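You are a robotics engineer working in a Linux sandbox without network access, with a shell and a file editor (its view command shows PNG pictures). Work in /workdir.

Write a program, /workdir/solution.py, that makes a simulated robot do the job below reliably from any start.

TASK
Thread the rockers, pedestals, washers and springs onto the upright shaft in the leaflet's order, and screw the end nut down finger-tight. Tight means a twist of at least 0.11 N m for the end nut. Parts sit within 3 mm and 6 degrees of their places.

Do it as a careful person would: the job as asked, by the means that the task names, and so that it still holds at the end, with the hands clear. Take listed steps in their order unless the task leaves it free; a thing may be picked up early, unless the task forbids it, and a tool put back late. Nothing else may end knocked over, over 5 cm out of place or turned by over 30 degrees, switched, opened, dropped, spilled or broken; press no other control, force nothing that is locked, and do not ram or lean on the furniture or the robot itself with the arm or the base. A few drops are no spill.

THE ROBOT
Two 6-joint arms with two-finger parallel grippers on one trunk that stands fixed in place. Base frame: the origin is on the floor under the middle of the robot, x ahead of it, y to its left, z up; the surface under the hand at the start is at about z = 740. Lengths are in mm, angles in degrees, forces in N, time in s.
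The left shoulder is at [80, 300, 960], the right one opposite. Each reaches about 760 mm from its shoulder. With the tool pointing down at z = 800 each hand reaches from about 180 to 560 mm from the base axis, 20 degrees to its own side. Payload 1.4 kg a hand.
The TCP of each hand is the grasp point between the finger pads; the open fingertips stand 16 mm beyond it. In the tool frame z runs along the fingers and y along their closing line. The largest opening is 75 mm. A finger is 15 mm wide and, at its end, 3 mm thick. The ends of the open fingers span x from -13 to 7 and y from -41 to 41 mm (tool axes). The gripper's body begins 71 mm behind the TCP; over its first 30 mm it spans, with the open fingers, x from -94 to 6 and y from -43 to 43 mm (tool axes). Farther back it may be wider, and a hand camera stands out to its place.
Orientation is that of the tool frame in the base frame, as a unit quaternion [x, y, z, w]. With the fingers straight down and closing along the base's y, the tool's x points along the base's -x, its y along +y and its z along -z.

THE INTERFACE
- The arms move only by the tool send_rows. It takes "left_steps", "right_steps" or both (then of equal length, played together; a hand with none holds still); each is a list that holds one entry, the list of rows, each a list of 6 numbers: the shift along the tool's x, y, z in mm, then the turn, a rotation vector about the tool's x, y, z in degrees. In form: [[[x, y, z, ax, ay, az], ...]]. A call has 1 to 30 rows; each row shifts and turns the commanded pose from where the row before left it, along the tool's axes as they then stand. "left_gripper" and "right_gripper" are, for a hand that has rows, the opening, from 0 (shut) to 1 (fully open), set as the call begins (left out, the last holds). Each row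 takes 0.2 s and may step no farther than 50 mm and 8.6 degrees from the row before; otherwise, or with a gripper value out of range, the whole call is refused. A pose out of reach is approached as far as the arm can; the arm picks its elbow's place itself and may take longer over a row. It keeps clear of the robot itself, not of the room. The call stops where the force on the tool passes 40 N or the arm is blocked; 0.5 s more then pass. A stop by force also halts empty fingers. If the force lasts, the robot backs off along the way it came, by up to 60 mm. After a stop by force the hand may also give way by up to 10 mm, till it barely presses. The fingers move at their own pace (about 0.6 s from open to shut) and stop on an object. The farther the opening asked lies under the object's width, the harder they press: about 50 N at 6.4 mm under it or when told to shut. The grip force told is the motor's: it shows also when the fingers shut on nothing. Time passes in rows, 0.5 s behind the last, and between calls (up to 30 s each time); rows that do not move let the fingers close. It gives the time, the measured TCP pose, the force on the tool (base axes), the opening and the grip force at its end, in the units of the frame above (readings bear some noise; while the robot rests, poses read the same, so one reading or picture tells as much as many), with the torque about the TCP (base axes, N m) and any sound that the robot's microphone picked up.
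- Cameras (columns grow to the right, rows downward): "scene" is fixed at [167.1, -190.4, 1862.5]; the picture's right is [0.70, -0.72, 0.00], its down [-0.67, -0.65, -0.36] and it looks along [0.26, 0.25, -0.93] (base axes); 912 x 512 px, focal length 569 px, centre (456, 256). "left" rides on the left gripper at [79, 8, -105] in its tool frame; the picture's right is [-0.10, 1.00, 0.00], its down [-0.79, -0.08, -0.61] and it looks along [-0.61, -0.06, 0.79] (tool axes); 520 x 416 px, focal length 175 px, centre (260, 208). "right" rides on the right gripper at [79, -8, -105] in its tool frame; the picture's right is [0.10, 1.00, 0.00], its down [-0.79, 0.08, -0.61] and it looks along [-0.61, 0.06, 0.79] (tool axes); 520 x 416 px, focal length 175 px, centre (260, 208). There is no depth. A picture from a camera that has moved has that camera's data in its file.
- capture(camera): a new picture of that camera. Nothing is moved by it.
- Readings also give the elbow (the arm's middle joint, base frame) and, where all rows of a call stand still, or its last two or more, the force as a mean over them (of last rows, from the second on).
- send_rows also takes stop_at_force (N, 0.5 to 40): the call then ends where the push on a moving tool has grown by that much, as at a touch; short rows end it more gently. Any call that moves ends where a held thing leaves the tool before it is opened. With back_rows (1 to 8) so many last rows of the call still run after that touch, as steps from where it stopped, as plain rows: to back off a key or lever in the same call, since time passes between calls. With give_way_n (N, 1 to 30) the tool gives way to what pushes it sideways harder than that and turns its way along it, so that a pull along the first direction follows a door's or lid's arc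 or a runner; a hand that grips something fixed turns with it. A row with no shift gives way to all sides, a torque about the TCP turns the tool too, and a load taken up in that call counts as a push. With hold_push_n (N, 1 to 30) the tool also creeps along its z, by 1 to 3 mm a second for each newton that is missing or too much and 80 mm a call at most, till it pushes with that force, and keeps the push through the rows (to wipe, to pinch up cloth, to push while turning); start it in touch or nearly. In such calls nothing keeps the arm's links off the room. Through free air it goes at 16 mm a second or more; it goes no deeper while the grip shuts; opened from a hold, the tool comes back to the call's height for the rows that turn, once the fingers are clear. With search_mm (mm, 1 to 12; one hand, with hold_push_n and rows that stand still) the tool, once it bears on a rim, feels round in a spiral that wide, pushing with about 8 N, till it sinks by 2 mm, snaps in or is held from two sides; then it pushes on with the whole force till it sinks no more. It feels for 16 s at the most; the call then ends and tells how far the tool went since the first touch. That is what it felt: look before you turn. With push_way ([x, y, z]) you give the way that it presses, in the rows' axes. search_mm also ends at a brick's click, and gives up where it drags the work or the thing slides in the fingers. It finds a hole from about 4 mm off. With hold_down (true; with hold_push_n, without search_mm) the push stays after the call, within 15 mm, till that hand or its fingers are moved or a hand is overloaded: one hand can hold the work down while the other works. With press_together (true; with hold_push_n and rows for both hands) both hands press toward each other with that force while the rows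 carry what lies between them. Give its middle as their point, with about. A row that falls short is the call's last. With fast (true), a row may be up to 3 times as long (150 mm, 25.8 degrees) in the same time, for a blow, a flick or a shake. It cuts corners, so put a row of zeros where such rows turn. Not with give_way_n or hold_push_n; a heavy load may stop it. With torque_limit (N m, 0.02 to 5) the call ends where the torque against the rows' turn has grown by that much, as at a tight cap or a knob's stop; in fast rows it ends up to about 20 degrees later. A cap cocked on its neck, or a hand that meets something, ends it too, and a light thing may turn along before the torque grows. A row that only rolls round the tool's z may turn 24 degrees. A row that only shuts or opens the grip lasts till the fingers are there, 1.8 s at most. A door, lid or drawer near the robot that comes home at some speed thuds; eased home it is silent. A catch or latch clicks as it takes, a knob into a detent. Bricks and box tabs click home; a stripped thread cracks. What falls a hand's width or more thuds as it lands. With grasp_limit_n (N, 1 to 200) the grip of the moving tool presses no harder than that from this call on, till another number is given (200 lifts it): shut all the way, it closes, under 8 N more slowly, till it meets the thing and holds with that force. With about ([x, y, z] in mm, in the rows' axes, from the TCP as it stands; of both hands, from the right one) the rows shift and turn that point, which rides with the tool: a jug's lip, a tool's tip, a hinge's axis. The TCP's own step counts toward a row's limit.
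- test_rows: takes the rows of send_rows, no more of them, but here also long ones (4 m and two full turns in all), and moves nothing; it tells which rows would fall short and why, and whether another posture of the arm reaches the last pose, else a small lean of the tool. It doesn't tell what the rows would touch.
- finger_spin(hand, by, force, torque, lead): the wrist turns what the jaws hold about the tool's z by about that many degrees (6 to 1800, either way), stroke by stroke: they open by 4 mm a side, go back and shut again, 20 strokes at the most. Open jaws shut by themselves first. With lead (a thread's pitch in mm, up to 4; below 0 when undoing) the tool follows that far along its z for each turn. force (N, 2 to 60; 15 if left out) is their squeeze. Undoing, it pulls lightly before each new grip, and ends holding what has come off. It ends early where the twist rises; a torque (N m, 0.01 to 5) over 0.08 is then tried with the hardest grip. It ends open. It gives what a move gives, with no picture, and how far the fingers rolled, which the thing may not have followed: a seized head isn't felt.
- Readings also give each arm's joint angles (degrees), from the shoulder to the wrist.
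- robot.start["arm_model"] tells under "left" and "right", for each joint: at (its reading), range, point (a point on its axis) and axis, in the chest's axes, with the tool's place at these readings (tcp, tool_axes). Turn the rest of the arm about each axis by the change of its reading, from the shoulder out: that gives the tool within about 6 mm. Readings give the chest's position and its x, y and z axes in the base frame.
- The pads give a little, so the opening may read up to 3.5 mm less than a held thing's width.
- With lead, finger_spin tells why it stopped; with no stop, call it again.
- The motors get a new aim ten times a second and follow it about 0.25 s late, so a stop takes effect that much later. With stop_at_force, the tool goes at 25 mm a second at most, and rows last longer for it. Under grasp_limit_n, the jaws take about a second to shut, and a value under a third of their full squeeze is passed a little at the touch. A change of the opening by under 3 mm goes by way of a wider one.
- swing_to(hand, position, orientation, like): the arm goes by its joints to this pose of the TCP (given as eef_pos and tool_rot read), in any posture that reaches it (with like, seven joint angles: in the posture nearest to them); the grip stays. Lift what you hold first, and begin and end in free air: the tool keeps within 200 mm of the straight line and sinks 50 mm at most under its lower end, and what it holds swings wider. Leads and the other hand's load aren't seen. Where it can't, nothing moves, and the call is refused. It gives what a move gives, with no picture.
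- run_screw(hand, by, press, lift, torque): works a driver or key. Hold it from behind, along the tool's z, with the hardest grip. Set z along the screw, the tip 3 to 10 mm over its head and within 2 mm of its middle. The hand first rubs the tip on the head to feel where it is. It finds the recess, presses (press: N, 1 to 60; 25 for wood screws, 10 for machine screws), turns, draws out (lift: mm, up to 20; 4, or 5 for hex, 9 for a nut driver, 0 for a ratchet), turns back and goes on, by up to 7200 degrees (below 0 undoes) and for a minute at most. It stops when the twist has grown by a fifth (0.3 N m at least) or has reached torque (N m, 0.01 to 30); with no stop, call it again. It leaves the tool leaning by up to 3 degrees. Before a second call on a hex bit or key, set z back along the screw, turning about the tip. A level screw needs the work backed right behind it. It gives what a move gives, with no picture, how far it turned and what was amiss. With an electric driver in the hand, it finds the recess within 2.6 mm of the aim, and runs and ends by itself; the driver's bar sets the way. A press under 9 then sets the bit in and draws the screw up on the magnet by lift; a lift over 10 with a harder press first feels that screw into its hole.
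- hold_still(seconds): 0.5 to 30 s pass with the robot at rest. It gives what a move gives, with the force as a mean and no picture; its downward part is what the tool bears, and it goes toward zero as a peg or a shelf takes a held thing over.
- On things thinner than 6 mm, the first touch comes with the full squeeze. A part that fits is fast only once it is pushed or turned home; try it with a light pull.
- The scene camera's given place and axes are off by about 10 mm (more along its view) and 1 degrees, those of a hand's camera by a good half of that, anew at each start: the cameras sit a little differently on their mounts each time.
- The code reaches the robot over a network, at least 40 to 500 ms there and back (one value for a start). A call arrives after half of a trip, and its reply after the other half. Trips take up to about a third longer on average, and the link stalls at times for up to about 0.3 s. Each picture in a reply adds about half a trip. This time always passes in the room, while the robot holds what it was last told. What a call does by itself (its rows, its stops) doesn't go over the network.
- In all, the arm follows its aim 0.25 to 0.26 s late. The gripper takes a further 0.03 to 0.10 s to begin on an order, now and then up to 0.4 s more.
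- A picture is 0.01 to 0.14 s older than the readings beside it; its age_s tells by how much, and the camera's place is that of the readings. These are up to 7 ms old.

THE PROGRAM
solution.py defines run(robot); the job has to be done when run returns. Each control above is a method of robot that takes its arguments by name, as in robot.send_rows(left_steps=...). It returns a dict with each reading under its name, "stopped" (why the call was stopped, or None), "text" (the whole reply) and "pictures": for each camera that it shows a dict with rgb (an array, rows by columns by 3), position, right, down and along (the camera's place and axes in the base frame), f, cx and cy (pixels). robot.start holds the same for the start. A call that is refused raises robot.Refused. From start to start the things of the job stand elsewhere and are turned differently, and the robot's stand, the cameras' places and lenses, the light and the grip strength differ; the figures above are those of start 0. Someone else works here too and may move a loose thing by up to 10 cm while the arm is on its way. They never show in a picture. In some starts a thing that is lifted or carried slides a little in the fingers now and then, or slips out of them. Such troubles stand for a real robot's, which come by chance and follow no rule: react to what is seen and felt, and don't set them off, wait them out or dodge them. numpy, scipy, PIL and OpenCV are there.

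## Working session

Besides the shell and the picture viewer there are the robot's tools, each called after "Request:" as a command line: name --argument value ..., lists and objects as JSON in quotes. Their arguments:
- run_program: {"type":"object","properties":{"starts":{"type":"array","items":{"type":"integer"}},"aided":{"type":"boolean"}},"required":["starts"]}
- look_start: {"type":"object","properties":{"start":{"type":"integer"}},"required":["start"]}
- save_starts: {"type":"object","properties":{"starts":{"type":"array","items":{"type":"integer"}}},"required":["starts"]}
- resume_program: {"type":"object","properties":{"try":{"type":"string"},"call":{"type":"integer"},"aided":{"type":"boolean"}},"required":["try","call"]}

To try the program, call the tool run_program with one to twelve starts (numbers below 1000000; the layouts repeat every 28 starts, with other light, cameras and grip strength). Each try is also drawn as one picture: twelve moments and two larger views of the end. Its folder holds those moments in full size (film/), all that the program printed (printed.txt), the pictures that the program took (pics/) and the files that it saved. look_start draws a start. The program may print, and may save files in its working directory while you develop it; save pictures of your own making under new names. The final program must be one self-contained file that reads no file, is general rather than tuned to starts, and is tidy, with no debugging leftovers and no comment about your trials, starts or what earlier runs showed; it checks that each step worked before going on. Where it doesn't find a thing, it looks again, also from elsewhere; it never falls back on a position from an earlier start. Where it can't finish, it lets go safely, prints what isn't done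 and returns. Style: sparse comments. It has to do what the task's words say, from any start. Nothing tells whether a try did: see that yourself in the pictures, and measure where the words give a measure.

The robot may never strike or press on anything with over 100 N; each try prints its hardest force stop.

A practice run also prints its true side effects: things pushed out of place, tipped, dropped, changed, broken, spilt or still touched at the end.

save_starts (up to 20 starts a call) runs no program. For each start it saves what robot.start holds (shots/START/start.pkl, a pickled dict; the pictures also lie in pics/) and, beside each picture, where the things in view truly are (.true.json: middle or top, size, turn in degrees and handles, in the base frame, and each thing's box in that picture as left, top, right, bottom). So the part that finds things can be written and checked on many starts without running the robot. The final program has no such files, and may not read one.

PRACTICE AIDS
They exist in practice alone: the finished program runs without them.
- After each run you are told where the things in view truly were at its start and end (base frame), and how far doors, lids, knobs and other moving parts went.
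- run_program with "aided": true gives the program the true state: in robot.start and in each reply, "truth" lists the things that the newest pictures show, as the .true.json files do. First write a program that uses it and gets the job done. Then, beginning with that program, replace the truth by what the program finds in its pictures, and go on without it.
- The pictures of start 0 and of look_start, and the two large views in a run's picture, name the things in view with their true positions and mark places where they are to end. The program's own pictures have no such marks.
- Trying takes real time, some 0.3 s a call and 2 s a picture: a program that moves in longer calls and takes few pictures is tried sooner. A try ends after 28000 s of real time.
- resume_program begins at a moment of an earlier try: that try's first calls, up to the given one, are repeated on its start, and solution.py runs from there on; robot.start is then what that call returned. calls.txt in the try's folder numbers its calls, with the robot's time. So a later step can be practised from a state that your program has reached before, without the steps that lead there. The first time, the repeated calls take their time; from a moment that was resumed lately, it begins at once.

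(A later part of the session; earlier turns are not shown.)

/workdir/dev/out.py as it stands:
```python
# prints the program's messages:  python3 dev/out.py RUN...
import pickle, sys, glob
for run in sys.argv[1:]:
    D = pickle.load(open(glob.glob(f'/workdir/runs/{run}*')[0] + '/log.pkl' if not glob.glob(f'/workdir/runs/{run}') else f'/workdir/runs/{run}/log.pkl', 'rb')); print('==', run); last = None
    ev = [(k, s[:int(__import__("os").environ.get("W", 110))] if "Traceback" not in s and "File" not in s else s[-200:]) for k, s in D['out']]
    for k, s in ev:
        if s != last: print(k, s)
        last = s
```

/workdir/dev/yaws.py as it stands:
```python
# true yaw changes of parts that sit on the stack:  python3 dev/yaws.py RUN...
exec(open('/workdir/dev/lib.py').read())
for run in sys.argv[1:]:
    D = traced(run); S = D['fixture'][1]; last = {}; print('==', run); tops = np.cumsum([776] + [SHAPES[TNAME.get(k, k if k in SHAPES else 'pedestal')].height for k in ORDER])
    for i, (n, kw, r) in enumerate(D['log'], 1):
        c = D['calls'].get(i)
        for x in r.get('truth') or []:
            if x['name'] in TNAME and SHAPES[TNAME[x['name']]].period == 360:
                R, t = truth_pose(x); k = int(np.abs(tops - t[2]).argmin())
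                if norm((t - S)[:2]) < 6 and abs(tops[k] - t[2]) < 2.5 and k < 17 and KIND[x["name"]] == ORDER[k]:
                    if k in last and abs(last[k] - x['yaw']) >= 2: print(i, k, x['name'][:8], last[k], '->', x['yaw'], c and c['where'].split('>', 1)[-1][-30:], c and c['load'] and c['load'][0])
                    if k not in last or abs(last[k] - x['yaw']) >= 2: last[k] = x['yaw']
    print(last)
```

Request:
run_program --starts '[34,38,40,41,42,44]' --aided true

```text
start 34: the program ran to its end; ended at 1495 s after 1028 calls; force stops 0; side effects: none; picture: runs/027_start34/film.png
truly, at the start (base frame, mm): inlet rocker middle [385.0, 173.0, 749.0], turned 23.0 degrees; plain pedestal middle [416.0, -184.0, 751.0], turned -120.0 degrees; exhaust rocker middle [450.0, 445.0, 749.0], turned 70.0 degrees; thrust washer middle [495.0, -254.0, 757.0], turned -90.0 degrees; spacer spring middle [407.0, -265.0, 752.0], turned 56.0 degrees; thrust washer middle [495.0, -202.0, 757.0], turned -90.0 degrees; inlet rocker middle [618.0, 457.0, 749.0], turned 111.0 degrees; oil-feed pedestal middle [351.0, 44.0, 751.0], turned -97.0 degrees; exhaust rocker middle [344.0, 299.0, 749.0], turned 114.0 degrees; thrust washer middle [495.0, -150.0, 757.0], turned -90.0 degrees; spacer spring middle [344.0, 109.0, 752.0], turned 136.0 degrees; thrust washer middle [495.0, -98.0, 757.0], turned -90.0 degrees; inlet rocker middle [456.0, 312.0, 749.0], turned 100.0 degrees; plain pedestal middle [704.0, 149.0, 751.0], turned -104.0 degrees; exhaust rocker middle [591.0, 251.0, 749.0], turned -47.0 degrees; thrust washer middle [495.0, -46.0, 757.0], turned -90.0 degrees
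truly, at the end (base frame, mm): inlet rocker middle [522.0, 100.0, 785.0], turned -90.0 degrees; plain pedestal middle [512.0, 105.0, 805.0], turned -92.0 degrees; exhaust rocker middle [522.0, 100.0, 912.0], turned -91.0 degrees; thrust washer middle [520.0, 105.0, 922.0], turned 20.0 degrees; inlet rocker middle [522.0, 100.0, 958.0], turned -91.0 degrees; oil-feed pedestal middle [523.0, 105.0, 892.0], turned -89.0 degrees; exhaust rocker middle [522.0, 100.0, 998.0], turned -95.0 degrees; spacer spring middle [519.0, 104.0, 935.0], turned 44.0 degrees; thrust washer middle [520.0, 105.0, 1009.0], turned 6.0 degrees; inlet rocker middle [522.0, 100.0, 872.0], turned -90.0 degrees; plain pedestal middle [513.0, 105.0, 978.0], turned -89.0 degrees; exhaust rocker middle [522.0, 100.0, 825.0], turned -88.0 degrees; thrust washer middle [520.0, 105.0, 948.0], turned -9.0 degrees; end nut middle [520.0, 105.0, 1019.0], turned -134.0 degrees; idler pulley middle [213.0, -660.0, 820.0], turned -90.0 degrees; press bed pin middle [327.0, -660.0, 689.0], turned -90.0 degrees
calls 1028 cpu 78 stack 17 troubles 1

start 38: the program ran to its end; ended at 1366 s after 899 calls; force stops 0; side effects: none; picture: runs/027_start38/film.png
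truly, at the start (base frame, mm): inlet rocker middle [365.0, 219.0, 749.0], turned -55.0 degrees; plain pedestal middle [637.0, -339.0, 751.0], turned -23.0 degrees; exhaust rocker middle [591.0, 15.0, 749.0], turned 55.0 degrees; thrust washer middle [445.0, -354.0, 757.0], turned -90.0 degrees; spacer spring middle [274.0, 10.0, 752.0], turned 95.0 degrees; thrust washer middle [445.0, -302.0, 757.0], turned -90.0 degrees; inlet rocker middle [270.0, 180.0, 749.0], turned -104.0 degrees; oil-feed pedestal middle [643.0, -211.0, 751.0], turned 165.0 degrees; exhaust rocker middle [352.0, -45.0, 749.0], turned -167.0 degrees; thrust washer middle [445.0, -250.0, 757.0], turned -90.0 degrees; spacer spring middle [374.0, -186.0, 752.0], turned 68.0 degrees; thrust washer middle [445.0, -198.0, 757.0], turned -90.0 degrees; inlet rocker middle [369.0, 120.0, 749.0], turned -43.0 degrees; plain pedestal middle [589.0, -76.0, 751.0], turned -19.0 degrees; exhaust rocker middle [579.0, 242.0, 749.0], turned 98.0 degrees; thrust washer middle [445.0, -146.0, 757.0], turned -90.0 degrees
truly, at the end (base frame, mm): inlet rocker middle [472.0, 0.0, 872.0], turned -91.0 degrees; plain pedestal middle [462.0, 5.0, 978.0], turned -89.0 degrees; exhaust rocker middle [472.0, 0.0, 998.0], turned -90.0 degrees; thrust washer middle [470.0, 5.0, 948.0], turned 55.0 degrees; spacer spring middle [470.0, 5.0, 935.0], turned 101.0 degrees; thrust washer middle [470.0, 5.0, 922.0], turned 55.0 degrees; inlet rocker middle [472.0, 0.0, 785.0], turned -91.0 degrees; oil-feed pedestal middle [472.0, 5.0, 892.0], turned -89.0 degrees; exhaust rocker middle [472.0, 1.0, 825.0], turned -91.0 degrees; inlet rocker middle [472.0, 1.0, 958.0], turned -90.0 degrees; plain pedestal middle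 [462.0, 5.0, 805.0], turned -89.0 degrees; exhaust rocker middle [472.0, 0.0, 912.0], turned -92.0 degrees; thrust washer middle [470.0, 5.0, 1009.0], turned 25.0 degrees; end nut middle [470.0, 5.0, 1019.0], turned 75.0 degrees; bronze bush middle [163.0, -760.0, 848.0], slid to 0.0 (shut 0.0, open 24.0); idler pulley middle [163.0, -760.0, 820.0], turned -90.0 degrees
truly, parts that move: bronze bush slides from 0 (shut) to 24 (open) mm: 0 at the start, 0 to 0 on the way, 0 at the end
calls 899 cpu 76 stack 17 troubles 1

start 40: the program ran to its end; ended at 1426 s after 890 calls; force stops 0; side effects: none; picture: runs/027_start40/film.png
truly, at the start (base frame, mm): inlet rocker middle [374.0, -14.0, 749.0], turned -47.0 degrees; plain pedestal middle [440.0, -503.0, 751.0], turned 34.0 degrees; exhaust rocker middle [342.0, 249.0, 749.0], turned 58.0 degrees; thrust washer middle [445.0, -404.0, 757.0], turned -90.0 degrees; spacer spring middle [487.0, 76.0, 752.0], turned 52.0 degrees; thrust washer middle [445.0, -352.0, 757.0], turned -90.0 degrees; inlet rocker middle [461.0, 274.0, 749.0], turned -103.0 degrees; oil-feed pedestal middle [612.0, -130.0, 751.0], turned 80.0 degrees; exhaust rocker middle [343.0, -134.0, 749.0], turned -33.0 degrees; thrust washer middle [445.0, -300.0, 757.0], turned -90.0 degrees; spacer spring middle [404.0, 77.0, 752.0], turned -113.0 degrees; thrust washer middle [445.0, -248.0, 757.0], turned -90.0 degrees; inlet rocker middle [304.0, 103.0, 749.0], turned 29.0 degrees; plain pedestal middle [571.0, -242.0, 751.0], turned -24.0 degrees; exhaust rocker middle [562.0, 70.0, 749.0], turned -110.0 degrees; thrust washer middle [445.0, -196.0, 757.0], turned -90.0 degrees
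truly, at the end (base frame, mm): inlet rocker middle [472.0, -50.0, 785.0], turned -91.0 degrees; plain pedestal middle [463.0, -45.0, 978.0], turned -91.0 degrees; exhaust rocker middle [472.0, -50.0, 998.0], turned -90.0 degrees; thrust washer middle [470.0, -45.0, 948.0], turned 55.0 degrees; spacer spring middle [469.0, -45.0, 935.0], turned 95.0 degrees; thrust washer middle [470.0, -45.0, 922.0], turned 54.0 degrees; inlet rocker middle [472.0, -50.0, 872.0], turned -89.0 degrees; oil-feed pedestal middle [472.0, -45.0, 892.0], turned -90.0 degrees; exhaust rocker middle [472.0, -50.0, 825.0], turned -88.0 degrees; inlet rocker middle [472.0, -49.0, 958.0], turned -90.0 degrees; plain pedestal middle [463.0, -46.0, 805.0], turned -89.0 degrees; exhaust rocker middle [472.0, -50.0, 912.0], turned -88.0 degrees; thrust washer middle [470.0, -45.0, 1009.0], turned 25.0 degrees; end nut middle [470.0, -45.0, 1019.0], turned -35.0 degrees; flange nut middle [355.0, 791.0, 746.0], turned -90.0 degrees
calls 890 cpu 70 stack 17 troubles 2

start 41: the program ran to its end; ended at 1430 s after 946 calls; force stops 0; side effects: none; picture: runs/027_start41/film.png
truly, at the start (base frame, mm): inlet rocker middle [582.0, 242.0, 749.0], turned 114.0 degrees; plain pedestal middle [585.0, -169.0, 751.0], turned 59.0 degrees; exhaust rocker middle [646.0, 374.0, 749.0], turned 97.0 degrees; thrust washer middle [495.0, -254.0, 757.0], turned -90.0 degrees; spacer spring middle [668.0, -168.0, 752.0], turned 91.0 degrees; thrust washer middle [495.0, -202.0, 757.0], turned -90.0 degrees; inlet rocker middle [390.0, 159.0, 749.0], turned 9.0 degrees; oil-feed pedestal middle [516.0, -380.0, 751.0], turned -39.0 degrees; exhaust rocker middle [425.0, 280.0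, 749.0], turned 114.0 degrees; thrust washer middle [495.0, -150.0, 757.0], turned -90.0 degrees; spacer spring middle [642.0, -5.0, 752.0], turned -164.0 degrees; thrust washer middle [495.0, -98.0, 757.0], turned -90.0 degrees; inlet rocker middle [496.0, 381.0, 749.0], turned -23.0 degrees; plain pedestal middle [366.0, -55.0, 751.0], turned -167.0 degrees; exhaust rocker middle [349.0, 290.0, 749.0], turned 105.0 degrees; thrust washer middle [495.0, -46.0, 757.0], turned -90.0 degrees
truly, at the end (base frame, mm): inlet rocker middle [522.0, 101.0, 958.0], turned -90.0 degrees; plain pedestal middle [513.0, 105.0, 978.0], turned -89.0 degrees; exhaust rocker middle [522.0, 100.0, 825.0], turned -90.0 degrees; spacer spring middle [520.0, 106.0, 848.0], turned 76.0 degrees; thrust washer middle [520.0, 105.0, 835.0], turned -105.0 degrees; inlet rocker middle [522.0, 100.0, 872.0], turned -90.0 degrees; oil-feed pedestal middle [522.0, 105.0, 892.0], turned -90.0 degrees; exhaust rocker middle [522.0, 100.0, 912.0], turned -91.0 degrees; thrust washer middle [520.0, 105.0, 922.0], turned -91.0 degrees; spacer spring middle [520.0, 105.0, 935.0], turned 119.0 degrees; thrust washer middle [520.0, 105.0, 948.0], turned -90.0 degrees; inlet rocker middle [522.0, 100.0, 785.0], turned -89.0 degrees; plain pedestal middle [512.0, 105.0, 805.0], turned -90.0 degrees; exhaust rocker middle [522.0, 100.0, 998.0], turned -90.0 degrees; thrust washer middle [520.0, 105.0, 1009.0], turned -89.0 degrees; end nut middle [520.0, 105.0, 1019.0], turned 106.0 degrees
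truly, parts that move: bronze bush slides from 0 (shut) to 24 (open) mm: 0 at the start, 0 to 0 on the way, 0 at the end
calls 946 cpu 82 stack 17 troubles 0

start 42: the program ran to its end; ended at 1534 s after 979 calls; force stops 0; side effects: none; picture: runs/027_start42/film.png
truly, at the start (base frame, mm): inlet rocker middle [478.0, 209.0, 749.0], turned 28.0 degrees; plain pedestal middle [363.0, -272.0, 751.0], turned 80.0 degrees; exhaust rocker middle [401.0, 422.0, 749.0], turned -147.0 degrees; thrust washer middle [445.0, -304.0, 757.0], turned -90.0 degrees; spacer spring middle [496.0, -45.0, 752.0], turned -108.0 degrees; thrust washer middle [445.0, -252.0, 757.0], turned -90.0 degrees; inlet rocker middle [487.0, 296.0, 749.0], turned 16.0 degrees; oil-feed pedestal middle [664.0, -226.0, 751.0], turned -14.0 degrees; exhaust rocker middle [572.0, 13.0, 749.0], turned 131.0 degrees; thrust washer middle [445.0, -200.0, 757.0], turned -90.0 degrees; spacer spring middle [391.0, -350.0, 752.0], turned -71.0 degrees; thrust washer middle [445.0, -148.0, 757.0], turned -90.0 degrees; inlet rocker middle [348.0, 28.0, 749.0], turned 18.0 degrees; plain pedestal middle [292.0, -121.0, 751.0], turned 167.0 degrees; exhaust rocker middle [354.0, 256.0, 749.0], turned 120.0 degrees; thrust washer middle [445.0, -96.0, 757.0], turned -90.0 degrees
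truly, at the end (base frame, mm): inlet rocker middle [472.0, 50.0, 785.0], turned -90.0 degrees; plain pedestal middle [463.0, 55.0, 978.0], turned -90.0 degrees; exhaust rocker middle [472.0, 50.0, 998.0], turned -91.0 degrees; thrust washer middle [470.0, 55.0, 922.0], turned -114.0 degrees; inlet rocker middle [472.0, 50.0, 958.0], turned -90.0 degrees; oil-feed pedestal middle [472.0, 55.0, 892.0], turned -88.0 degrees; exhaust rocker middle [472.0, 51.0, 825.0], turned -90.0 degrees; inlet rocker middle [472.0, 50.0, 872.0], turned -90.0 degrees; plain pedestal middle [463.0, 55.0, 805.0], turned -91.0 degrees; exhaust rocker middle [472.0, 50.0, 912.0], turned -90.0 degrees; thrust washer middle [470.0, 55.0, 1009.0], turned 5.0 degrees; end nut middle [470.0, 55.0, 1019.0], turned 14.0 degrees; press bed pin middle [277.0, -710.0, 689.0], turned -90.0 degrees
calls 979 cpu 87 stack 17 troubles 2

start 44: the program ran to its end; ended at 1576 s after 953 calls; force stops 0; side effects: none; picture: runs/027_start44/film.png
truly, at the start (base frame, mm): inlet rocker middle [493.0, 235.0, 749.0], turned 134.0 degrees; plain pedestal middle [521.0, -437.0, 751.0], turned 151.0 degrees; exhaust rocker middle [598.0, 413.0, 749.0], turned -85.0 degrees; thrust washer middle [495.0, -304.0, 757.0], turned -90.0 degrees; spacer spring middle [414.0, -208.0, 752.0], turned 12.0 degrees; thrust washer middle [495.0, -252.0, 757.0], turned -90.0 degrees; inlet rocker middle [397.0, 8.0, 749.0], turned 91.0 degrees; oil-feed pedestal middle [626.0, 116.0, 751.0], turned -168.0 degrees; exhaust rocker middle [332.0, 223.0, 749.0], turned 146.0 degrees; thrust washer middle [495.0, -200.0, 757.0], turned -90.0 degrees; spacer spring middle [324.0, -23.0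, 752.0], turned 169.0 degrees; thrust washer middle [495.0, -148.0, 757.0], turned -90.0 degrees; inlet rocker middle [494.0, -28.0, 749.0], turned 164.0 degrees; plain pedestal middle [634.0, -75.0, 751.0], turned -169.0 degrees; exhaust rocker middle [605.0, 188.0, 749.0], turned 1.0 degrees; thrust washer middle [495.0, -96.0, 757.0], turned -90.0 degrees
truly, at the end (base frame, mm): inlet rocker middle [522.0, 50.0, 785.0], turned -90.0 degrees; plain pedestal middle [513.0, 55.0, 805.0], turned -92.0 degrees; exhaust rocker middle [522.0, 50.0, 998.0], turned -91.0 degrees; thrust washer middle [520.0, 55.0, 948.0], turned 27.0 degrees; thrust washer middle [520.0, 55.0, 922.0], turned 25.0 degrees; inlet rocker middle [522.0, 50.0, 958.0], turned -90.0 degrees; oil-feed pedestal middle [522.0, 55.0, 892.0], turned -92.0 degrees; exhaust rocker middle [522.0, 50.0, 912.0], turned -91.0 degrees; spacer spring middle [520.0, 54.0, 935.0], turned -161.0 degrees; inlet rocker middle [522.0, 50.0, 872.0], turned -88.0 degrees; plain pedestal middle [513.0, 55.0, 978.0], turned -93.0 degrees; exhaust rocker middle [522.0, 50.0, 825.0], turned -89.0 degrees; thrust washer middle [520.0, 55.0, 1009.0], turned 5.0 degrees; end nut middle [520.0, 55.0, 1019.0], turned 107.0 degrees; bronze bush middle [213.0, -710.0, 848.0], slid to 0.0 (shut 0.0, open 24.0); idler pulley middle [213.0, -710.0, 820.0], turned -90.0 degrees
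truly, parts that move: bronze bush slides from 0 (shut) to 24 (open) mm: 0 at the start, 0 to 0 on the way, 0 at the end
calls 953 cpu 84 stack 17 troubles 0
```

```bash
cd /workdir; export OMP_NUM_THREADS=1; ls runs | tail -7; python3 dev/yaws.py 027_start34 027_start44 027_start40 027_start42 027_start38 027_start41 026_start30 026_start32 026_start36 | grep -v "thread>align\|slide_down" | cut -c1-140; for r in runs/027*; do python3 dev/out.py $(basename $r) | grep "trouble\|==" | cut -c1-110; done
```

```text
026_start36
027_start34
027_start38
027_start40
027_start41
027_start42
027_start44
== 027_start34
561 12 inlet ro -92.0 -> -90.0 thread>release>let_go None
694 14 exhaust  -91.0 -> -95.0 thread>pass_shoulder>press>go washer
{0: -90.0, 1: -92.0, 2: -88.0, 6: -90.0, 7: -90.0, 14: -95.0, 8: -92.0, 12: -90.0, 13: -90.0}
== 027_start44
{0: -90.0, 13: -92.0, 1: -92.0, 2: -89.0, 6: -88.0, 7: -92.0, 8: -91.0, 12: -89.0, 14: -90.0}
== 027_start40
162 2 exhaust  -90.0 -> -88.0 square>withdraw>go None
569 14 exhaust  -75.0 -> -80.0 thread>pass_shoulder>press>go exhaust rocker
{0: -91.0, 1: -89.0, 14: -90.0, 2: -88.0, 6: -90.0, 7: -90.0, 8: -88.0, 12: -90.0, 13: -91.0}
== 027_start42
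142 13 plain pe -92.0 -> -90.0 lide_down>engage>feel>touch>go plain pedestal
628 14 exhaust  -94.0 -> -91.0 thread>pass_shoulder>press>go exhaust rocker
{0: -91.0, 13: -90.0, 1: -91.0, 14: -91.0, 2: -91.0, 6: -90.0, 7: -89.0, 8: -91.0, 12: -91.0}
== 027_start38
{0: -91.0, 1: -89.0, 14: -90.0, 2: -91.0, 6: -91.0, 7: -89.0, 8: -92.0, 12: -90.0, 13: -90.0}
== 027_start41
354 14 exhaust  -55.0 -> -75.0 thread>pass_shoulder>press>go exhaust rocker
{0: -90.0, 1: -90.0, 14: -89.0, 2: -90.0, 6: -90.0, 7: -90.0, 8: -90.0, 12: -90.0, 13: -89.0}
== 026_start30
{0: -91.0, 1: -91.0, 2: -90.0, 6: -90.0, 7: -91.0, 8: -90.0, 12: -89.0, 13: -91.0, 14: -90.0}
== 026_start32
{0: -90.0, 1: -90.0, 2: -90.0, 6: -90.0, 7: -90.0, 8: -90.0, 12: -89.0, 13: -89.0, 14: -90.0}
== 026_start36
{0: -90.0, 1: -89.0, 2: -91.0, 6: -90.0, 7: -89.0, 8: -90.0, 12: -89.0, 13: -90.0, 14: -90.0}
== 027_start34
471 trouble: the washer doesn't go onto the shaft
== 027_start38
475 trouble: the fingers didn't close on the inlet rocker
== 027_start40
90 trouble: the right arm stopped: stopped in row 4 (right hand): the held thing left the tool; the commanded 
474 trouble: the left arm stopped: it fell short
== 027_start41
== 027_start42
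547 trouble: the plain pedestal is not where it was
702 trouble: the fingers didn't close on the nut
== 027_start44
```

```bash
cd /workdir && ls src && wc -l src/*.py && cat build.sh && cat src/a_geometry.py src/b_shapes.py
```

```text
a_geometry.py
b_shapes.py
c_view.py
d_arm.py
e_bench.py
f_survey.py
g_plan.py
h_handle.py
i_nut.py
j_job.py
z_run.py
   161 src/a_geometry.py
   157 src/b_shapes.py
   267 src/c_view.py
   206 src/d_arm.py
   184 src/e_bench.py
   312 src/f_survey.py
   302 src/g_plan.py
   180 src/h_handle.py
    90 src/i_nut.py
   387 src/j_job.py
     4 src/z_run.py
  2250 total
#!/bin/bash
# ./build.sh [dev [experiment.py]]
cd /workdir
if [ "$1" = dev ]; then cat src/*.py > solution.py; else cat src/*.py | grep -v '# dbg$' > solution.py; fi
if [ -n "$2" ]; then cat "$2" >> solution.py; fi
if [ "$1" = dev ]; then cat dev/wrap.py >> solution.py; fi
python3 -m py_compile solution.py && wc -l solution.py
"""Stacks the rocker shaft and screws its end nut down. Lengths in mm, angles in degrees."""
from contextlib import contextmanager, suppress
from copy import copy
from dataclasses import dataclass, field, replace
from itertools import product

import cv2
import numpy as np
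from scipy.sparse.csgraph import dijkstra
from scipy.spatial import ConvexHull
from scipy.spatial.transform import Rotation

TABLE = 740.0
UP = np.array([0.0, 0.0, 1.0])


class Trouble(Exception):
    """A step did not work; the caller may look again and retry."""


# ---------------------------------------------------------------- geometry

def norm(v):
    return np.linalg.norm(v, axis=-1)


def unit(v):
    return v / np.maximum(norm(v), 1e-9)[..., None]


def wrap(angle, period=360.0):
    return (angle + period / 2) % period - period / 2


def rotation(vector):
    return Rotation.from_rotvec(vector, degrees=True).as_matrix()


def turn_of(R):
    return Rotation.from_matrix(R).as_rotvec(degrees=True)


def about(axis, angle):
    """Rotation matrices about one axis, for any array of angles."""
    a = np.radians(angle)[..., None, None]
    K = np.cross(np.eye(3), axis)
    return np.eye(3) + np.sin(a) * K + (1 - np.cos(a)) * (K @ K)


def angle_about(axis, a, b):
    return np.degrees(np.arctan2(np.cross(a, b) @ axis, (a * b).sum(-1) - (a @ axis) * (b @ axis)))


def apply(R, v):
    return (R @ np.asarray(v, float)[..., None])[..., 0]


def yawed(angle):
    return about(UP, angle)


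def yaw_of(R):
    return np.degrees(np.arctan2(R[..., 1, 0], R[..., 0, 0]))


def forward(heading):
    return yawed(heading)[..., 0]


def tool(heading, tilt):
    """Fingers leaning forward from straight down by tilt, with their closing line level."""
    return yawed(heading) @ about([0, -1, 0], tilt) @ np.diag([-1.0, 1.0, -1.0])


def heading_of(R):
    return np.degrees(np.arctan2(-R[..., 0, 1], R[..., 1, 1]))


def tilt_of(R):
    return np.degrees(np.arctan2(-R[..., 2, 0], -R[..., 2, 2]))


def grid(*axes):
    return [a.ravel().astype(float) for a in np.meshgrid(*axes, indexing="ij")]


def circle(radius, n=32):
    return radius * forward(np.arange(n) * 360 / n)[:, :2]


def box(x0, x1, y0, y1):
    return np.array([[x0, y0], [x1, y0], [x1, y1], [x0, y1]], float)


def level(outline, z):
    return np.c_[outline, np.full(len(outline), float(z))]


def prism(outline, z0, z1):
    return np.vstack([level(outline, z0), level(outline, z1)])


def rod(x, z, radius, y0, y1, n=12):
    return prism(circle(radius, n) + [x, z], y0, y1)[:, [0, 2, 1]]


class Chain:
    """Forward and inverse kinematics of one arm, for arrays of poses."""
    JOINTS = [0, 1, 3, 4, 5, 6]

    def __init__(self, model, chest):
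        self.at, self.range, point, axis = (
            np.array(model[key], float)[self.JOINTS] for key in ("at", "range", "point", "axis"))
        self.point, self.axis = point + chest, unit(axis)
        self.tcp = np.array(model["tcp"]) + chest
        self.R = Rotation.from_matrix(np.array(model["tool_axes"]).T).as_matrix()
        self.wrist = self.point[5] + self.axis[5] * ((self.point[4] - self.point[5]) @ self.axis[5])

    def frames(self, q):
        """TCP, tool axes, and each joint's point and axis."""
        R, t = np.broadcast_to(np.eye(3), q.shape[:-1] + (3, 3)), np.zeros(3)
        points, axes = [], []
        for i in range(6):
            points.append(R @ self.point[i] + t)
            axes.append(R @ self.axis[i])
            R = R @ about(self.axis[i], q[..., i] - self.at[i])
            t = points[-1] - R @ self.point[i]
        return R @ self.tcp + t, R @ self.R, np.stack(points, -2), np.stack(axes, -2)

    def pose(self, q):
        return self.frames(q)[:2]

    def solve(self, p, R):
        """Joint angles, elbow up; a pose out of reach gives a straight elbow."""
        P, A, n = self.point, self.axis, self.axis[1]
        R = R @ self.R.T
        wrist = p + R @ (self.wrist - self.tcp) - P[0]
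        d1 = angle_about(A[0], self.wrist - P[0], wrist)
        back = about(A[0], -d1)
        R, wrist = back @ R, apply(back, wrist) + P[0]
        along = R @ A[5]
        d5 = (np.degrees(np.arcsin(np.clip(along @ n, -1, 1)) - np.arcsin(A[5] @ n))
              * np.sign(np.cross(A[4], A[5]) @ n))
        bent = about(A[4], d5)
        pitch = angle_about(n, bent @ A[5], along)
        pitched = about(n, pitch)
        d6 = angle_about(A[5], A[4], apply(np.swapaxes(pitched @ bent, -1, -2), R @ A[4]))
        goal = wrist - pitched @ (self.wrist - P[3]) - P[1]
        upper, fore = P[2] - P[1], P[3] - P[2]
        cosine = (norm(goal) ** 2 - upper @ upper - fore @ fore) / (2 * norm(upper) * norm(fore))
        d3 = np.degrees(np.arccos(np.clip(cosine, -1, 1))) - angle_about(n, upper, fore)
        d2 = angle_about(n, upper + about(n, d3) @ fore, goal)
        return self.at + np.stack(np.broadcast_arrays(d1, d2, d3, wrap(pitch - d2 - d3), d5, d6), -1)

    def margin(self, q):
        """Degrees to the nearest joint limit, or the millimetres of reach that the elbow has left."""
        upper, fore = np.diff(self.point[1:4], axis=0)
        bend = np.radians(q[..., 2] - self.at[2] + angle_about(self.axis[1], upper, fore))
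        reach = (norm(upper) + norm(fore)) * (1 - np.cos(bend / 2))
        low, high = self.range[:, 0] + [0, 0, 0, 0, 4, 0], self.range[:, 1] - [0, 0, 10, 0, 4, 0]
        return np.minimum(np.minimum(q - low, high - q).min(-1), reach - 0.1)


# ---------------------------------------------------------------- shapes

ANY, STEEL, GREEN, WARM, COPPER, BRASS = range(1, 7)


def family(name):
    return name.split()[-1]


class Shape:
    """Convex pieces, each of one material, with flat marks on them and creases to follow."""

    def __init__(self, name, pieces, marks=(), creases=(), period=360, faint=()):
        self.name, self.materials = name, [material for material, _ in pieces]
        self.pieces = [np.asarray(points, float) for _, points in pieces]
        self.marks, self.creases, self.period, self.faint = marks, creases, period, faint
        self.points = np.vstack(self.pieces)
        self.middle = (self.points.min(0) + self.points.max(0)) / 2
        self.radius = norm(self.points - self.middle).max()
        self.height = 2 * self.middle[2]
        planes = [np.unique(ConvexHull(p).equations.round(5), axis=0) for p in self.pieces]
        self.planes = np.vstack(planes)
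        self.first = np.cumsum([0] + [len(p) for p in planes[:-1]])
        self.starts = np.vstack([np.zeros((0, 3)), *creases])
        self.ends = np.vstack([np.zeros((0, 3))] + [np.roll(c, -1, 0) for c in creases])

    def hides(self, eye, points, grow=0.0):
        """Which points lie behind or inside the shape, all in its own frame."""
        rays = points - eye
        normal, offset = self.planes[:, :3], self.planes[:, 3] - grow
        slope = rays @ normal.T
        slope[np.abs(slope) < 1e-9] = 1e-9
        along = -(normal @ eye + offset) / slope
        enter = np.maximum.reduceat(np.where(slope < 0, along, -np.inf), self.first, 1)
        leave = np.minimum.reduceat(np.where(slope > 0, along, np.inf), self.first, 1)
        return ((enter < leave) & (enter < 1 - 0.4 / norm(rays)[:, None]) & (leave > 0)).any(1)

    def distance(self, points):
        return np.maximum.reduceat(points @ self.planes[:, :3].T + self.planes[:, 3], self.first, 1).min(1)

    def edges(self, view, R, t, gap=2.0):
        """Points on the visible outlines and creases, with their normals in the picture."""
        starts, ends = [self.starts], [self.ends]
        for k, piece in enumerate(self.pieces):
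            pixels, depth = view.project(piece @ R.T + t)
            if k not in self.faint and depth.min() > 15:
                hull = cv2.convexHull(pixels.astype(np.float32), returnPoints=False).ravel()
                starts.append(piece[hull])
                ends.append(piece[np.roll(hull, -1)])
        a, b = np.vstack(starts), np.vstack(ends)
        (ua, za), (ub, zb) = view.project(a @ R.T + t), view.project(b @ R.T + t)
        size = np.where(np.minimum(za, zb) > 15, np.minimum(norm(ub - ua), 600), 0)
        steps = np.arange(gap / 2, size.sum(), gap)
        i = np.minimum(np.searchsorted(np.cumsum(size), steps), len(size) - 1)
        points = b[i] - ((np.cumsum(size)[i] - steps) / size[i])[:, None] * (b - a)[i]
        normals = unit((ub - ua)[i])[:, ::-1] * [1, -1]
        seen = ~self.hides(R.T @ (view.eye - t), points, -0.15)
        return points[seen], normals[seen]

    def paint(self, view, R, t, corner, size):
        """The materials as the view would show them, in a window of the picture."""
        image = np.zeros((size[1], size[0]), np.uint8)
        eye = R.T @ (view.eye - t)
        layers = [(norm(p.mean(0) - eye), m, p) for m, p in zip(self.materials, self.pieces)]
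        layers.sort(key=lambda layer: (layer[1] == ANY, -layer[0]))
        layers += [(0, m, p) for m, p, side in self.marks if side * (eye[2] - p[0, 2]) > 0]
        for _, material, points in layers:
            pixels, depth = view.project(points @ R.T + t)
            if depth.min() > 5:
                pixels = np.clip(pixels - corner - 0.5, -2000, 2000)
                pixels += 0.4 * unit(pixels.mean(0) - pixels)
                hull = cv2.convexHull((pixels * 16).astype(np.int32))
                cv2.fillConvexPoly(image, hull, material, shift=4)
        return image


def faces(outline, height):
    return [level(outline, 0), level(outline, height)]


def bore(material, radius, height):
    return [(material, face, side) for face, side in zip(faces(circle(radius), height), (-1, 1))]


def make_rocker():
    screw = np.vstack([rod(-28, 9, 3.6, -12.4, 19), rod(-28, 9, 2, -14, 19.8, 6)])
    pieces = [prism(circle(15), 0, 18),
              prism([[12, 8.2], [42.3, 4], [46, -0.4], [38, -4], [12, -8]], 4, 14),
              prism([[37.5, -4], [46, -0.4], [46, -7.1], [41.2, -8.5], [38.5, -8.3]], 2.5, 15.5),
              prism([[-12, 7.5], [-25, 6], [-25, -6], [-12, -7.5]], 4, 14),
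              rod(-28, 9, 7, -6, 7), rod(-28, 9, 7.1, 7, 12, 6), screw]
    nose = level(box(-7.1, -0.4, 2.5, 15.5), 46)[:, [2, 0, 1]]
    return Shape("rocker", [(STEEL, p) for p in pieces], bore(ANY, 12.5, 18) + bore(WARM, 9.5, 18),
                 faces(circle(15), 18) + faces(circle(11), 18) + [nose])


def make_pedestal(name):
    arch = circle(16)[:17]
    pieces = [(STEEL, prism(np.vstack([arch, [[-16, -20], [16, -20]]]), 0, 22)),
              (STEEL, prism(box(-27, 27, -31, -20), 0, 22))]
    if name == "oil pedestal":
        pieces += [(BRASS, rod(0, 11, 7.8, 16, 25, 6)), (BRASS, rod(0, 11, 4.3, 25, 36))]
    foot = [[-16, -20], [-27, -20], [-27, -31], [27, -31], [27, -20], [16, -20]]
    return Shape(name, pieces, bore(ANY, 10.8, 22), faces(np.vstack([arch, foot]), 22) + faces(circle(10.8), 22))


def make_fixture():
    corner = [[47, 57], [-47, 57], [-47, -57], [47, -57]]
    plate = np.vstack([circle(8, 16)[np.arange(4 * k, 4 * k + 5) % 16] + corner[k] for k in range(4)])
    shaft = np.vstack([prism(circle(9.5), 36, 270), level(circle(7.5), 272)])
    pieces = [(STEEL, prism(plate, 0, 10)), (STEEL, prism(circle(23), 10, 22)), (STEEL, prism(circle(19), 22, 33)),
              (STEEL, prism(circle(15.5), 33, 36)), (ANY, shaft), (ANY, prism(circle(5.9), 272, 288))]
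    return Shape("fixture", pieces, creases=[level(plate, 10)], period=180, faint=(2, 3))


def make_rack():
    board = box(-22, 22, -126, 126)
    pegs = [prism(circle(12.25) + peg[:2], 6.5, 16) for peg in PEGS]
    return Shape("rack", [(WARM, p) for p in [prism(board, 0, 6.5)] + pegs], creases=[level(board, 6.5)],
                 period=180, faint=range(1, 6))


def make_hand(width):
    """The fingers and the body behind them, in the tool's frame."""
    finger = np.array([[5, 0, 14], [-5, 0, 14], [8, 0, 7], [-10, 0, 7], [5, 3, 14], [-5, 3, 14], [8, 5, 6],
                       [-59, 0, -65], [13, 0, -65], [13, 29, -65], [-59, 29, -65]]) + [0, width / 2, 0]
    body = prism(box(-94, 12, -50, 50), -130, -64)
    return Shape("hand", [(STEEL, finger), (STEEL, finger * [1, -1, 1]), (STEEL, body)], faint=(2,))


def tipped(name, shape, R, period):
    """A part as it lies after a fall; leaning the hand about its y axis tips it back."""
    points = shape.points @ R.T
    shift = -np.r_[(R @ shape.middle)[:2], points[:, 2].min()]
    return Shape(name, [(material, piece @ R.T + shift) for material, piece in zip(shape.materials, shape.pieces)],
                 creases=[crease @ R.T + shift for crease in shape.creases], period=period)


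PEGS = np.array([[0, 52 * k, 16] for k in range(-2, 3)], float)
HEX = circle(11, 6)
SHAPES = {shape.name: shape for shape in (
    make_rocker(), make_pedestal("pedestal"), make_pedestal("oil pedestal"),
    Shape("spring", [(GREEN, np.vstack([prism(circle(11.4), 0.6, 24), prism(circle(12.9), 2.1, 22.5)]))],
          bore(ANY, 9, 24), period=0),
    Shape("washer", [(COPPER, prism(circle(15.85), 0, 2))], bore(ANY, 10.5, 2), faces(circle(10), 2), period=0),
    Shape("nut", [(BRASS, prism(circle(13), 0, 2)), (BRASS, prism(HEX, 2, 15))], bore(ANY, 5.5, 15),
          [level(HEX, 15)] + faces(circle(5.6), 15), period=60),
    make_fixture(), make_rack())}
STANDING = list(SHAPES)
FALLEN = {f"{how} {name}": tipped(f"{how} {name}", SHAPES[name], about([0, 1, 0], angle) @ yawed(90), period)
          for how, name, angle, period in [("fallen", "spring", 90, 180), ("fallen", "washer", 24, 360),
                                           ("fallen", "nut", 105, 360), ("upturned", "nut", 180, 60),
                                           ("fallen", "pedestal", 90, 180), ("fallen", "oil pedestal", 90, 180)]}
SHAPES.update(FALLEN)
COLLAR, SHOULDER, TIP = TABLE + 36, TABLE + 272, TABLE + 288
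```

```bash
cd /workdir && cat src/h_handle.py
```

```text
# ---------------------------------------------------------------- handling parts

FIRM, SNUG, LIGHT = 50.0, 30.0, 10.0
FREE = np.inf


def holding(load, R, t):
    """The tool's pose that gives the held part this pose."""
    axes = R @ load.R.T
    return t - axes @ load.t, axes


def backed(p, R, back, up):
    return p - back * forward(heading_of(R)) + up * UP, R


def spin_of(thing, leeway):
    return leeway if thing.shape.period else 0.0


class Handler:
    """Takes parts from the table, carries them and puts them down."""

    def __init__(self, robot):
        self.bench = Bench(robot)
        self.survey, self.planner = Survey(self.bench), Planner(self.bench)
        self.plan = self.load = None

    @property
    def arm(self):
        return self.plan.arm

    @property
    def carried(self):
        """Where the held part is, by the arm's readings."""
        p, R = self.arm.pose
        return p + R @ self.load.t

    def glance(self, thing):
        """A part's pose in a new picture from near it."""
        view = self.arm.look()
        self.survey.learn(view)
        leeway = [1.8] * 3 if thing.t[2] > TABLE else [3, 3, 3] if thing.sightings else [3.5, 3.5, 1.7]
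        turns = [6 if thing.name == "fallen washer" else 0.6] * 2 + [spin_of(thing, 4)]
        screens = self.bench.screens(view, thing)
        near, wide = (view.track(thing.shape, thing.R, thing.t, shift + turns, screens) for shift in (leeway, [4.5] * 3))
        return wide if near.support < min(0.5, wide.support - 0.15) else near

    def hover(self, height, least):
        """Comes over the plan's part and corrects its place by a picture."""
        bench, arm, thing = self.bench, self.arm, self.plan.thing
        bench.travel(arm, *backed(*self.plan.pose, 0, height), self.plan.grasp.opening)
        seen = self.glance(thing)
        if seen.support < least:
            arm.rest(3.0)
            seen = self.glance(thing)
        bench.forget(thing)
        if seen.support < least:
            self.survey.seek(thing)
            raise Trouble(f"the {thing.kind} is not where it was")
        # One low picture tells the distance less well than all the earlier ones.
        ray = unit(seen.t - seen.view.eye)
        spot = seen.t - ray * np.clip((seen.t - thing.t) @ ray, -5, 5) * (0.7 if thing.sightings else 0.4)
        self.plan.thing = Thing(thing.name, yawed(yaw_of(seen.R)), np.r_[spot[:2], thing.t[2]], kind=thing.kind)
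        self.plan.rise = np.clip(spot[2] - thing.t[2], -3.5, 3.5)
        bench.things.append(self.plan.thing)
        print("  hover s%.2f" % seen.support, spot - thing.t)  # dbg

    def pick(self, least):
        self.hover(HOVER, least)
        part, (p, R) = self.plan.thing, self.plan.pose
        self.arm.lower(p, R)
        self.arm.settle(p, R, (1.3, 1.3, 1.5))
        if lies_flat(part):
            self.arm.go((p - 9 * UP, R), step=4)
        held = self.close_on(part)
        self.bench.forget(part)
        self.arm.go((p + 12 * UP, R), (p + HOVER * UP, R))
        if not held:
            self.survey.seek(part)
            raise Trouble(f"the fingers didn't close on the {part.kind}")
        self.check_grip()

    def close_on(self, part):
        """Grips a part, and works out how it then sits in the hand."""
        arm, grasp = self.arm, self.plan.grasp
        narrower, wider = (3.6, 2) if grasp.threads else (6, 5)
        if not -narrower < arm.grip(0, FIRM) - grasp.width < wider:
            arm.grip(grasp.opening)
            return False
        p, R = arm.pose
        squared = part.shape.period and part.name != "rocker"
        turn = yawed(heading_of(R) - grasp.heading) if squared else part.R
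        centre = self.plan.spot + part.R @ [*grasp.centre, 0]
        across = forward(heading_of(R) + 90)
        centre -= across * ((centre - p) @ across)
        self.load = Thing(part.name, R.T @ turn, R.T @ (centre - turn @ [*grasp.centre, 0] - p), kind=part.kind)
        return True

    @property
    def empty(self):
        return self.arm.width < self.plan.grasp.width - 7

    def check_grip(self):
        if self.empty:
            raise Trouble(f"the {self.load.kind} has left the fingers")

    def check_load(self, view):
        """Measures how the part sits in the fingers, and whether it has slid."""
        self.check_grip()
        load, (p, R) = self.load, view.tool
        leeways = [[0.3, 0.8, 0.7, 0.3, 0.5, spin_of(load, 2.5)], [1, 1, 3.5, 0.5, 0.5, spin_of(load, 3.5)]]
        if load.name == "rocker":
            leeways.append([1.5, 1, 3.5, 1, 5, 3.5])
        tries = [view.track(load.shape, R @ load.R, p + R @ load.t, leeway, axes=yawed(heading_of(R))) for leeway in leeways]
        seen = tries[np.argmax([seen.support - 0.1 * looser for looser, seen in enumerate(tries)])]
        print("  load", np.array([100 * seen.support for seen in tries]))  # dbg
        if seen.support > 0.45:
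            load.R, load.t = R.T @ seen.R, R.T @ (seen.t - p)

    def put_down(self, spot, yaw, tumble=0.0):
        arm, load = self.arm, self.load
        axes = rotation(-tumble * forward(yaw + self.plan.grasp.heading + 90)) @ yawed(yaw)
        t = spot - (load.shape.points @ axes[2]).min() * UP
        self.bench.travel(arm, *backed(*holding(load, axes, t), 0, HOVER), load=load)
        self.check_load(arm.look())
        p, R = holding(load, axes, t)
        arm.lower(p, R)
        arm.settle(p, R, (FREE, FREE, 1.5), 2)
        self.check_grip()
        part, self.load = replace(load, R=yawed(yaw_of(arm.pose[1] @ load.R)), t=np.r_[self.carried[:2], spot[2]]), None
        self.bench.things.append(part)
        arm.let_go(self.plan.grasp.opening)
        p, R = arm.pose
        arm.go((p + 25 * UP, R), (p + HOVER * UP, R))
        # A grip askew may or may not have turned the part, and a tipped part drops onto its base.
        if part.fallen or (family(part.name) == "pedestal" and self.plan.grasp.heading % 90):
            self.bench.forget(part)
            self.survey.seek(part)

    def put_back(self):
        self.put_down(self.plan.thing.t, yaw_of(self.plan.thing.R))

    def drag(self, least):
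        self.hover(45, least)
        arm, part, pull, (p, R) = self.arm, self.plan.thing, self.plan.goal, self.plan.pose
        arm.lower(p + 14 * UP, R, 8)
        arm.settle(p + 14 * UP, R, (1, 1, 2))
        self.bench.forget(part)
        arm.go((p, R), step=5)
        arm.go((p + pull, R), step=8)
        moved = replace(part, t=part.t + (arm.pose[0] - p) * [1, 1, 0])
        arm.go((p + pull + 25 * UP, R), (p + pull + HOVER * UP, R))
        self.survey.seek(moved)

    def handle(self, parts, attempt, threading=True):
        """One move toward having one of these parts in the hand, held so that it goes onto the shaft."""
        plan, least = self.planner.choose(parts, threading), 0.42 if attempt < 4 else 0.25
        if plan is None:
            self.planner.tried = []
            self.bench.forget(parts[0])
            self.survey.seek(parts[0])
            raise Trouble(f"the {parts[0].kind} can't be reached")
        print("drag" if isinstance(plan.grasp, Hook) else "direct" if plan.goal is None else "restage", plan.thing.kind, plan.thing.t, plan.arm.name, plan.grasp.heading, plan.tilt, "%.0f" % plan.score, self.planner.gap)  # dbg
        self.plan = plan
        if isinstance(plan.grasp, Hook):
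            self.drag(least)
        else:
            self.pick(least)
            if plan.goal is not None:
                self.put_down(*plan.goal)

    def fetch(self, kind, attempt):
        parts = [thing for thing in self.bench.things if thing.kind == kind]
        if parts:
            self.handle(parts, attempt)
        elif not self.survey.seek(Thing(shape_name(kind), UPRIGHT, self.bench.on_axis(TABLE), kind=kind)):
            raise Trouble(f"no {kind} is to be seen")
```

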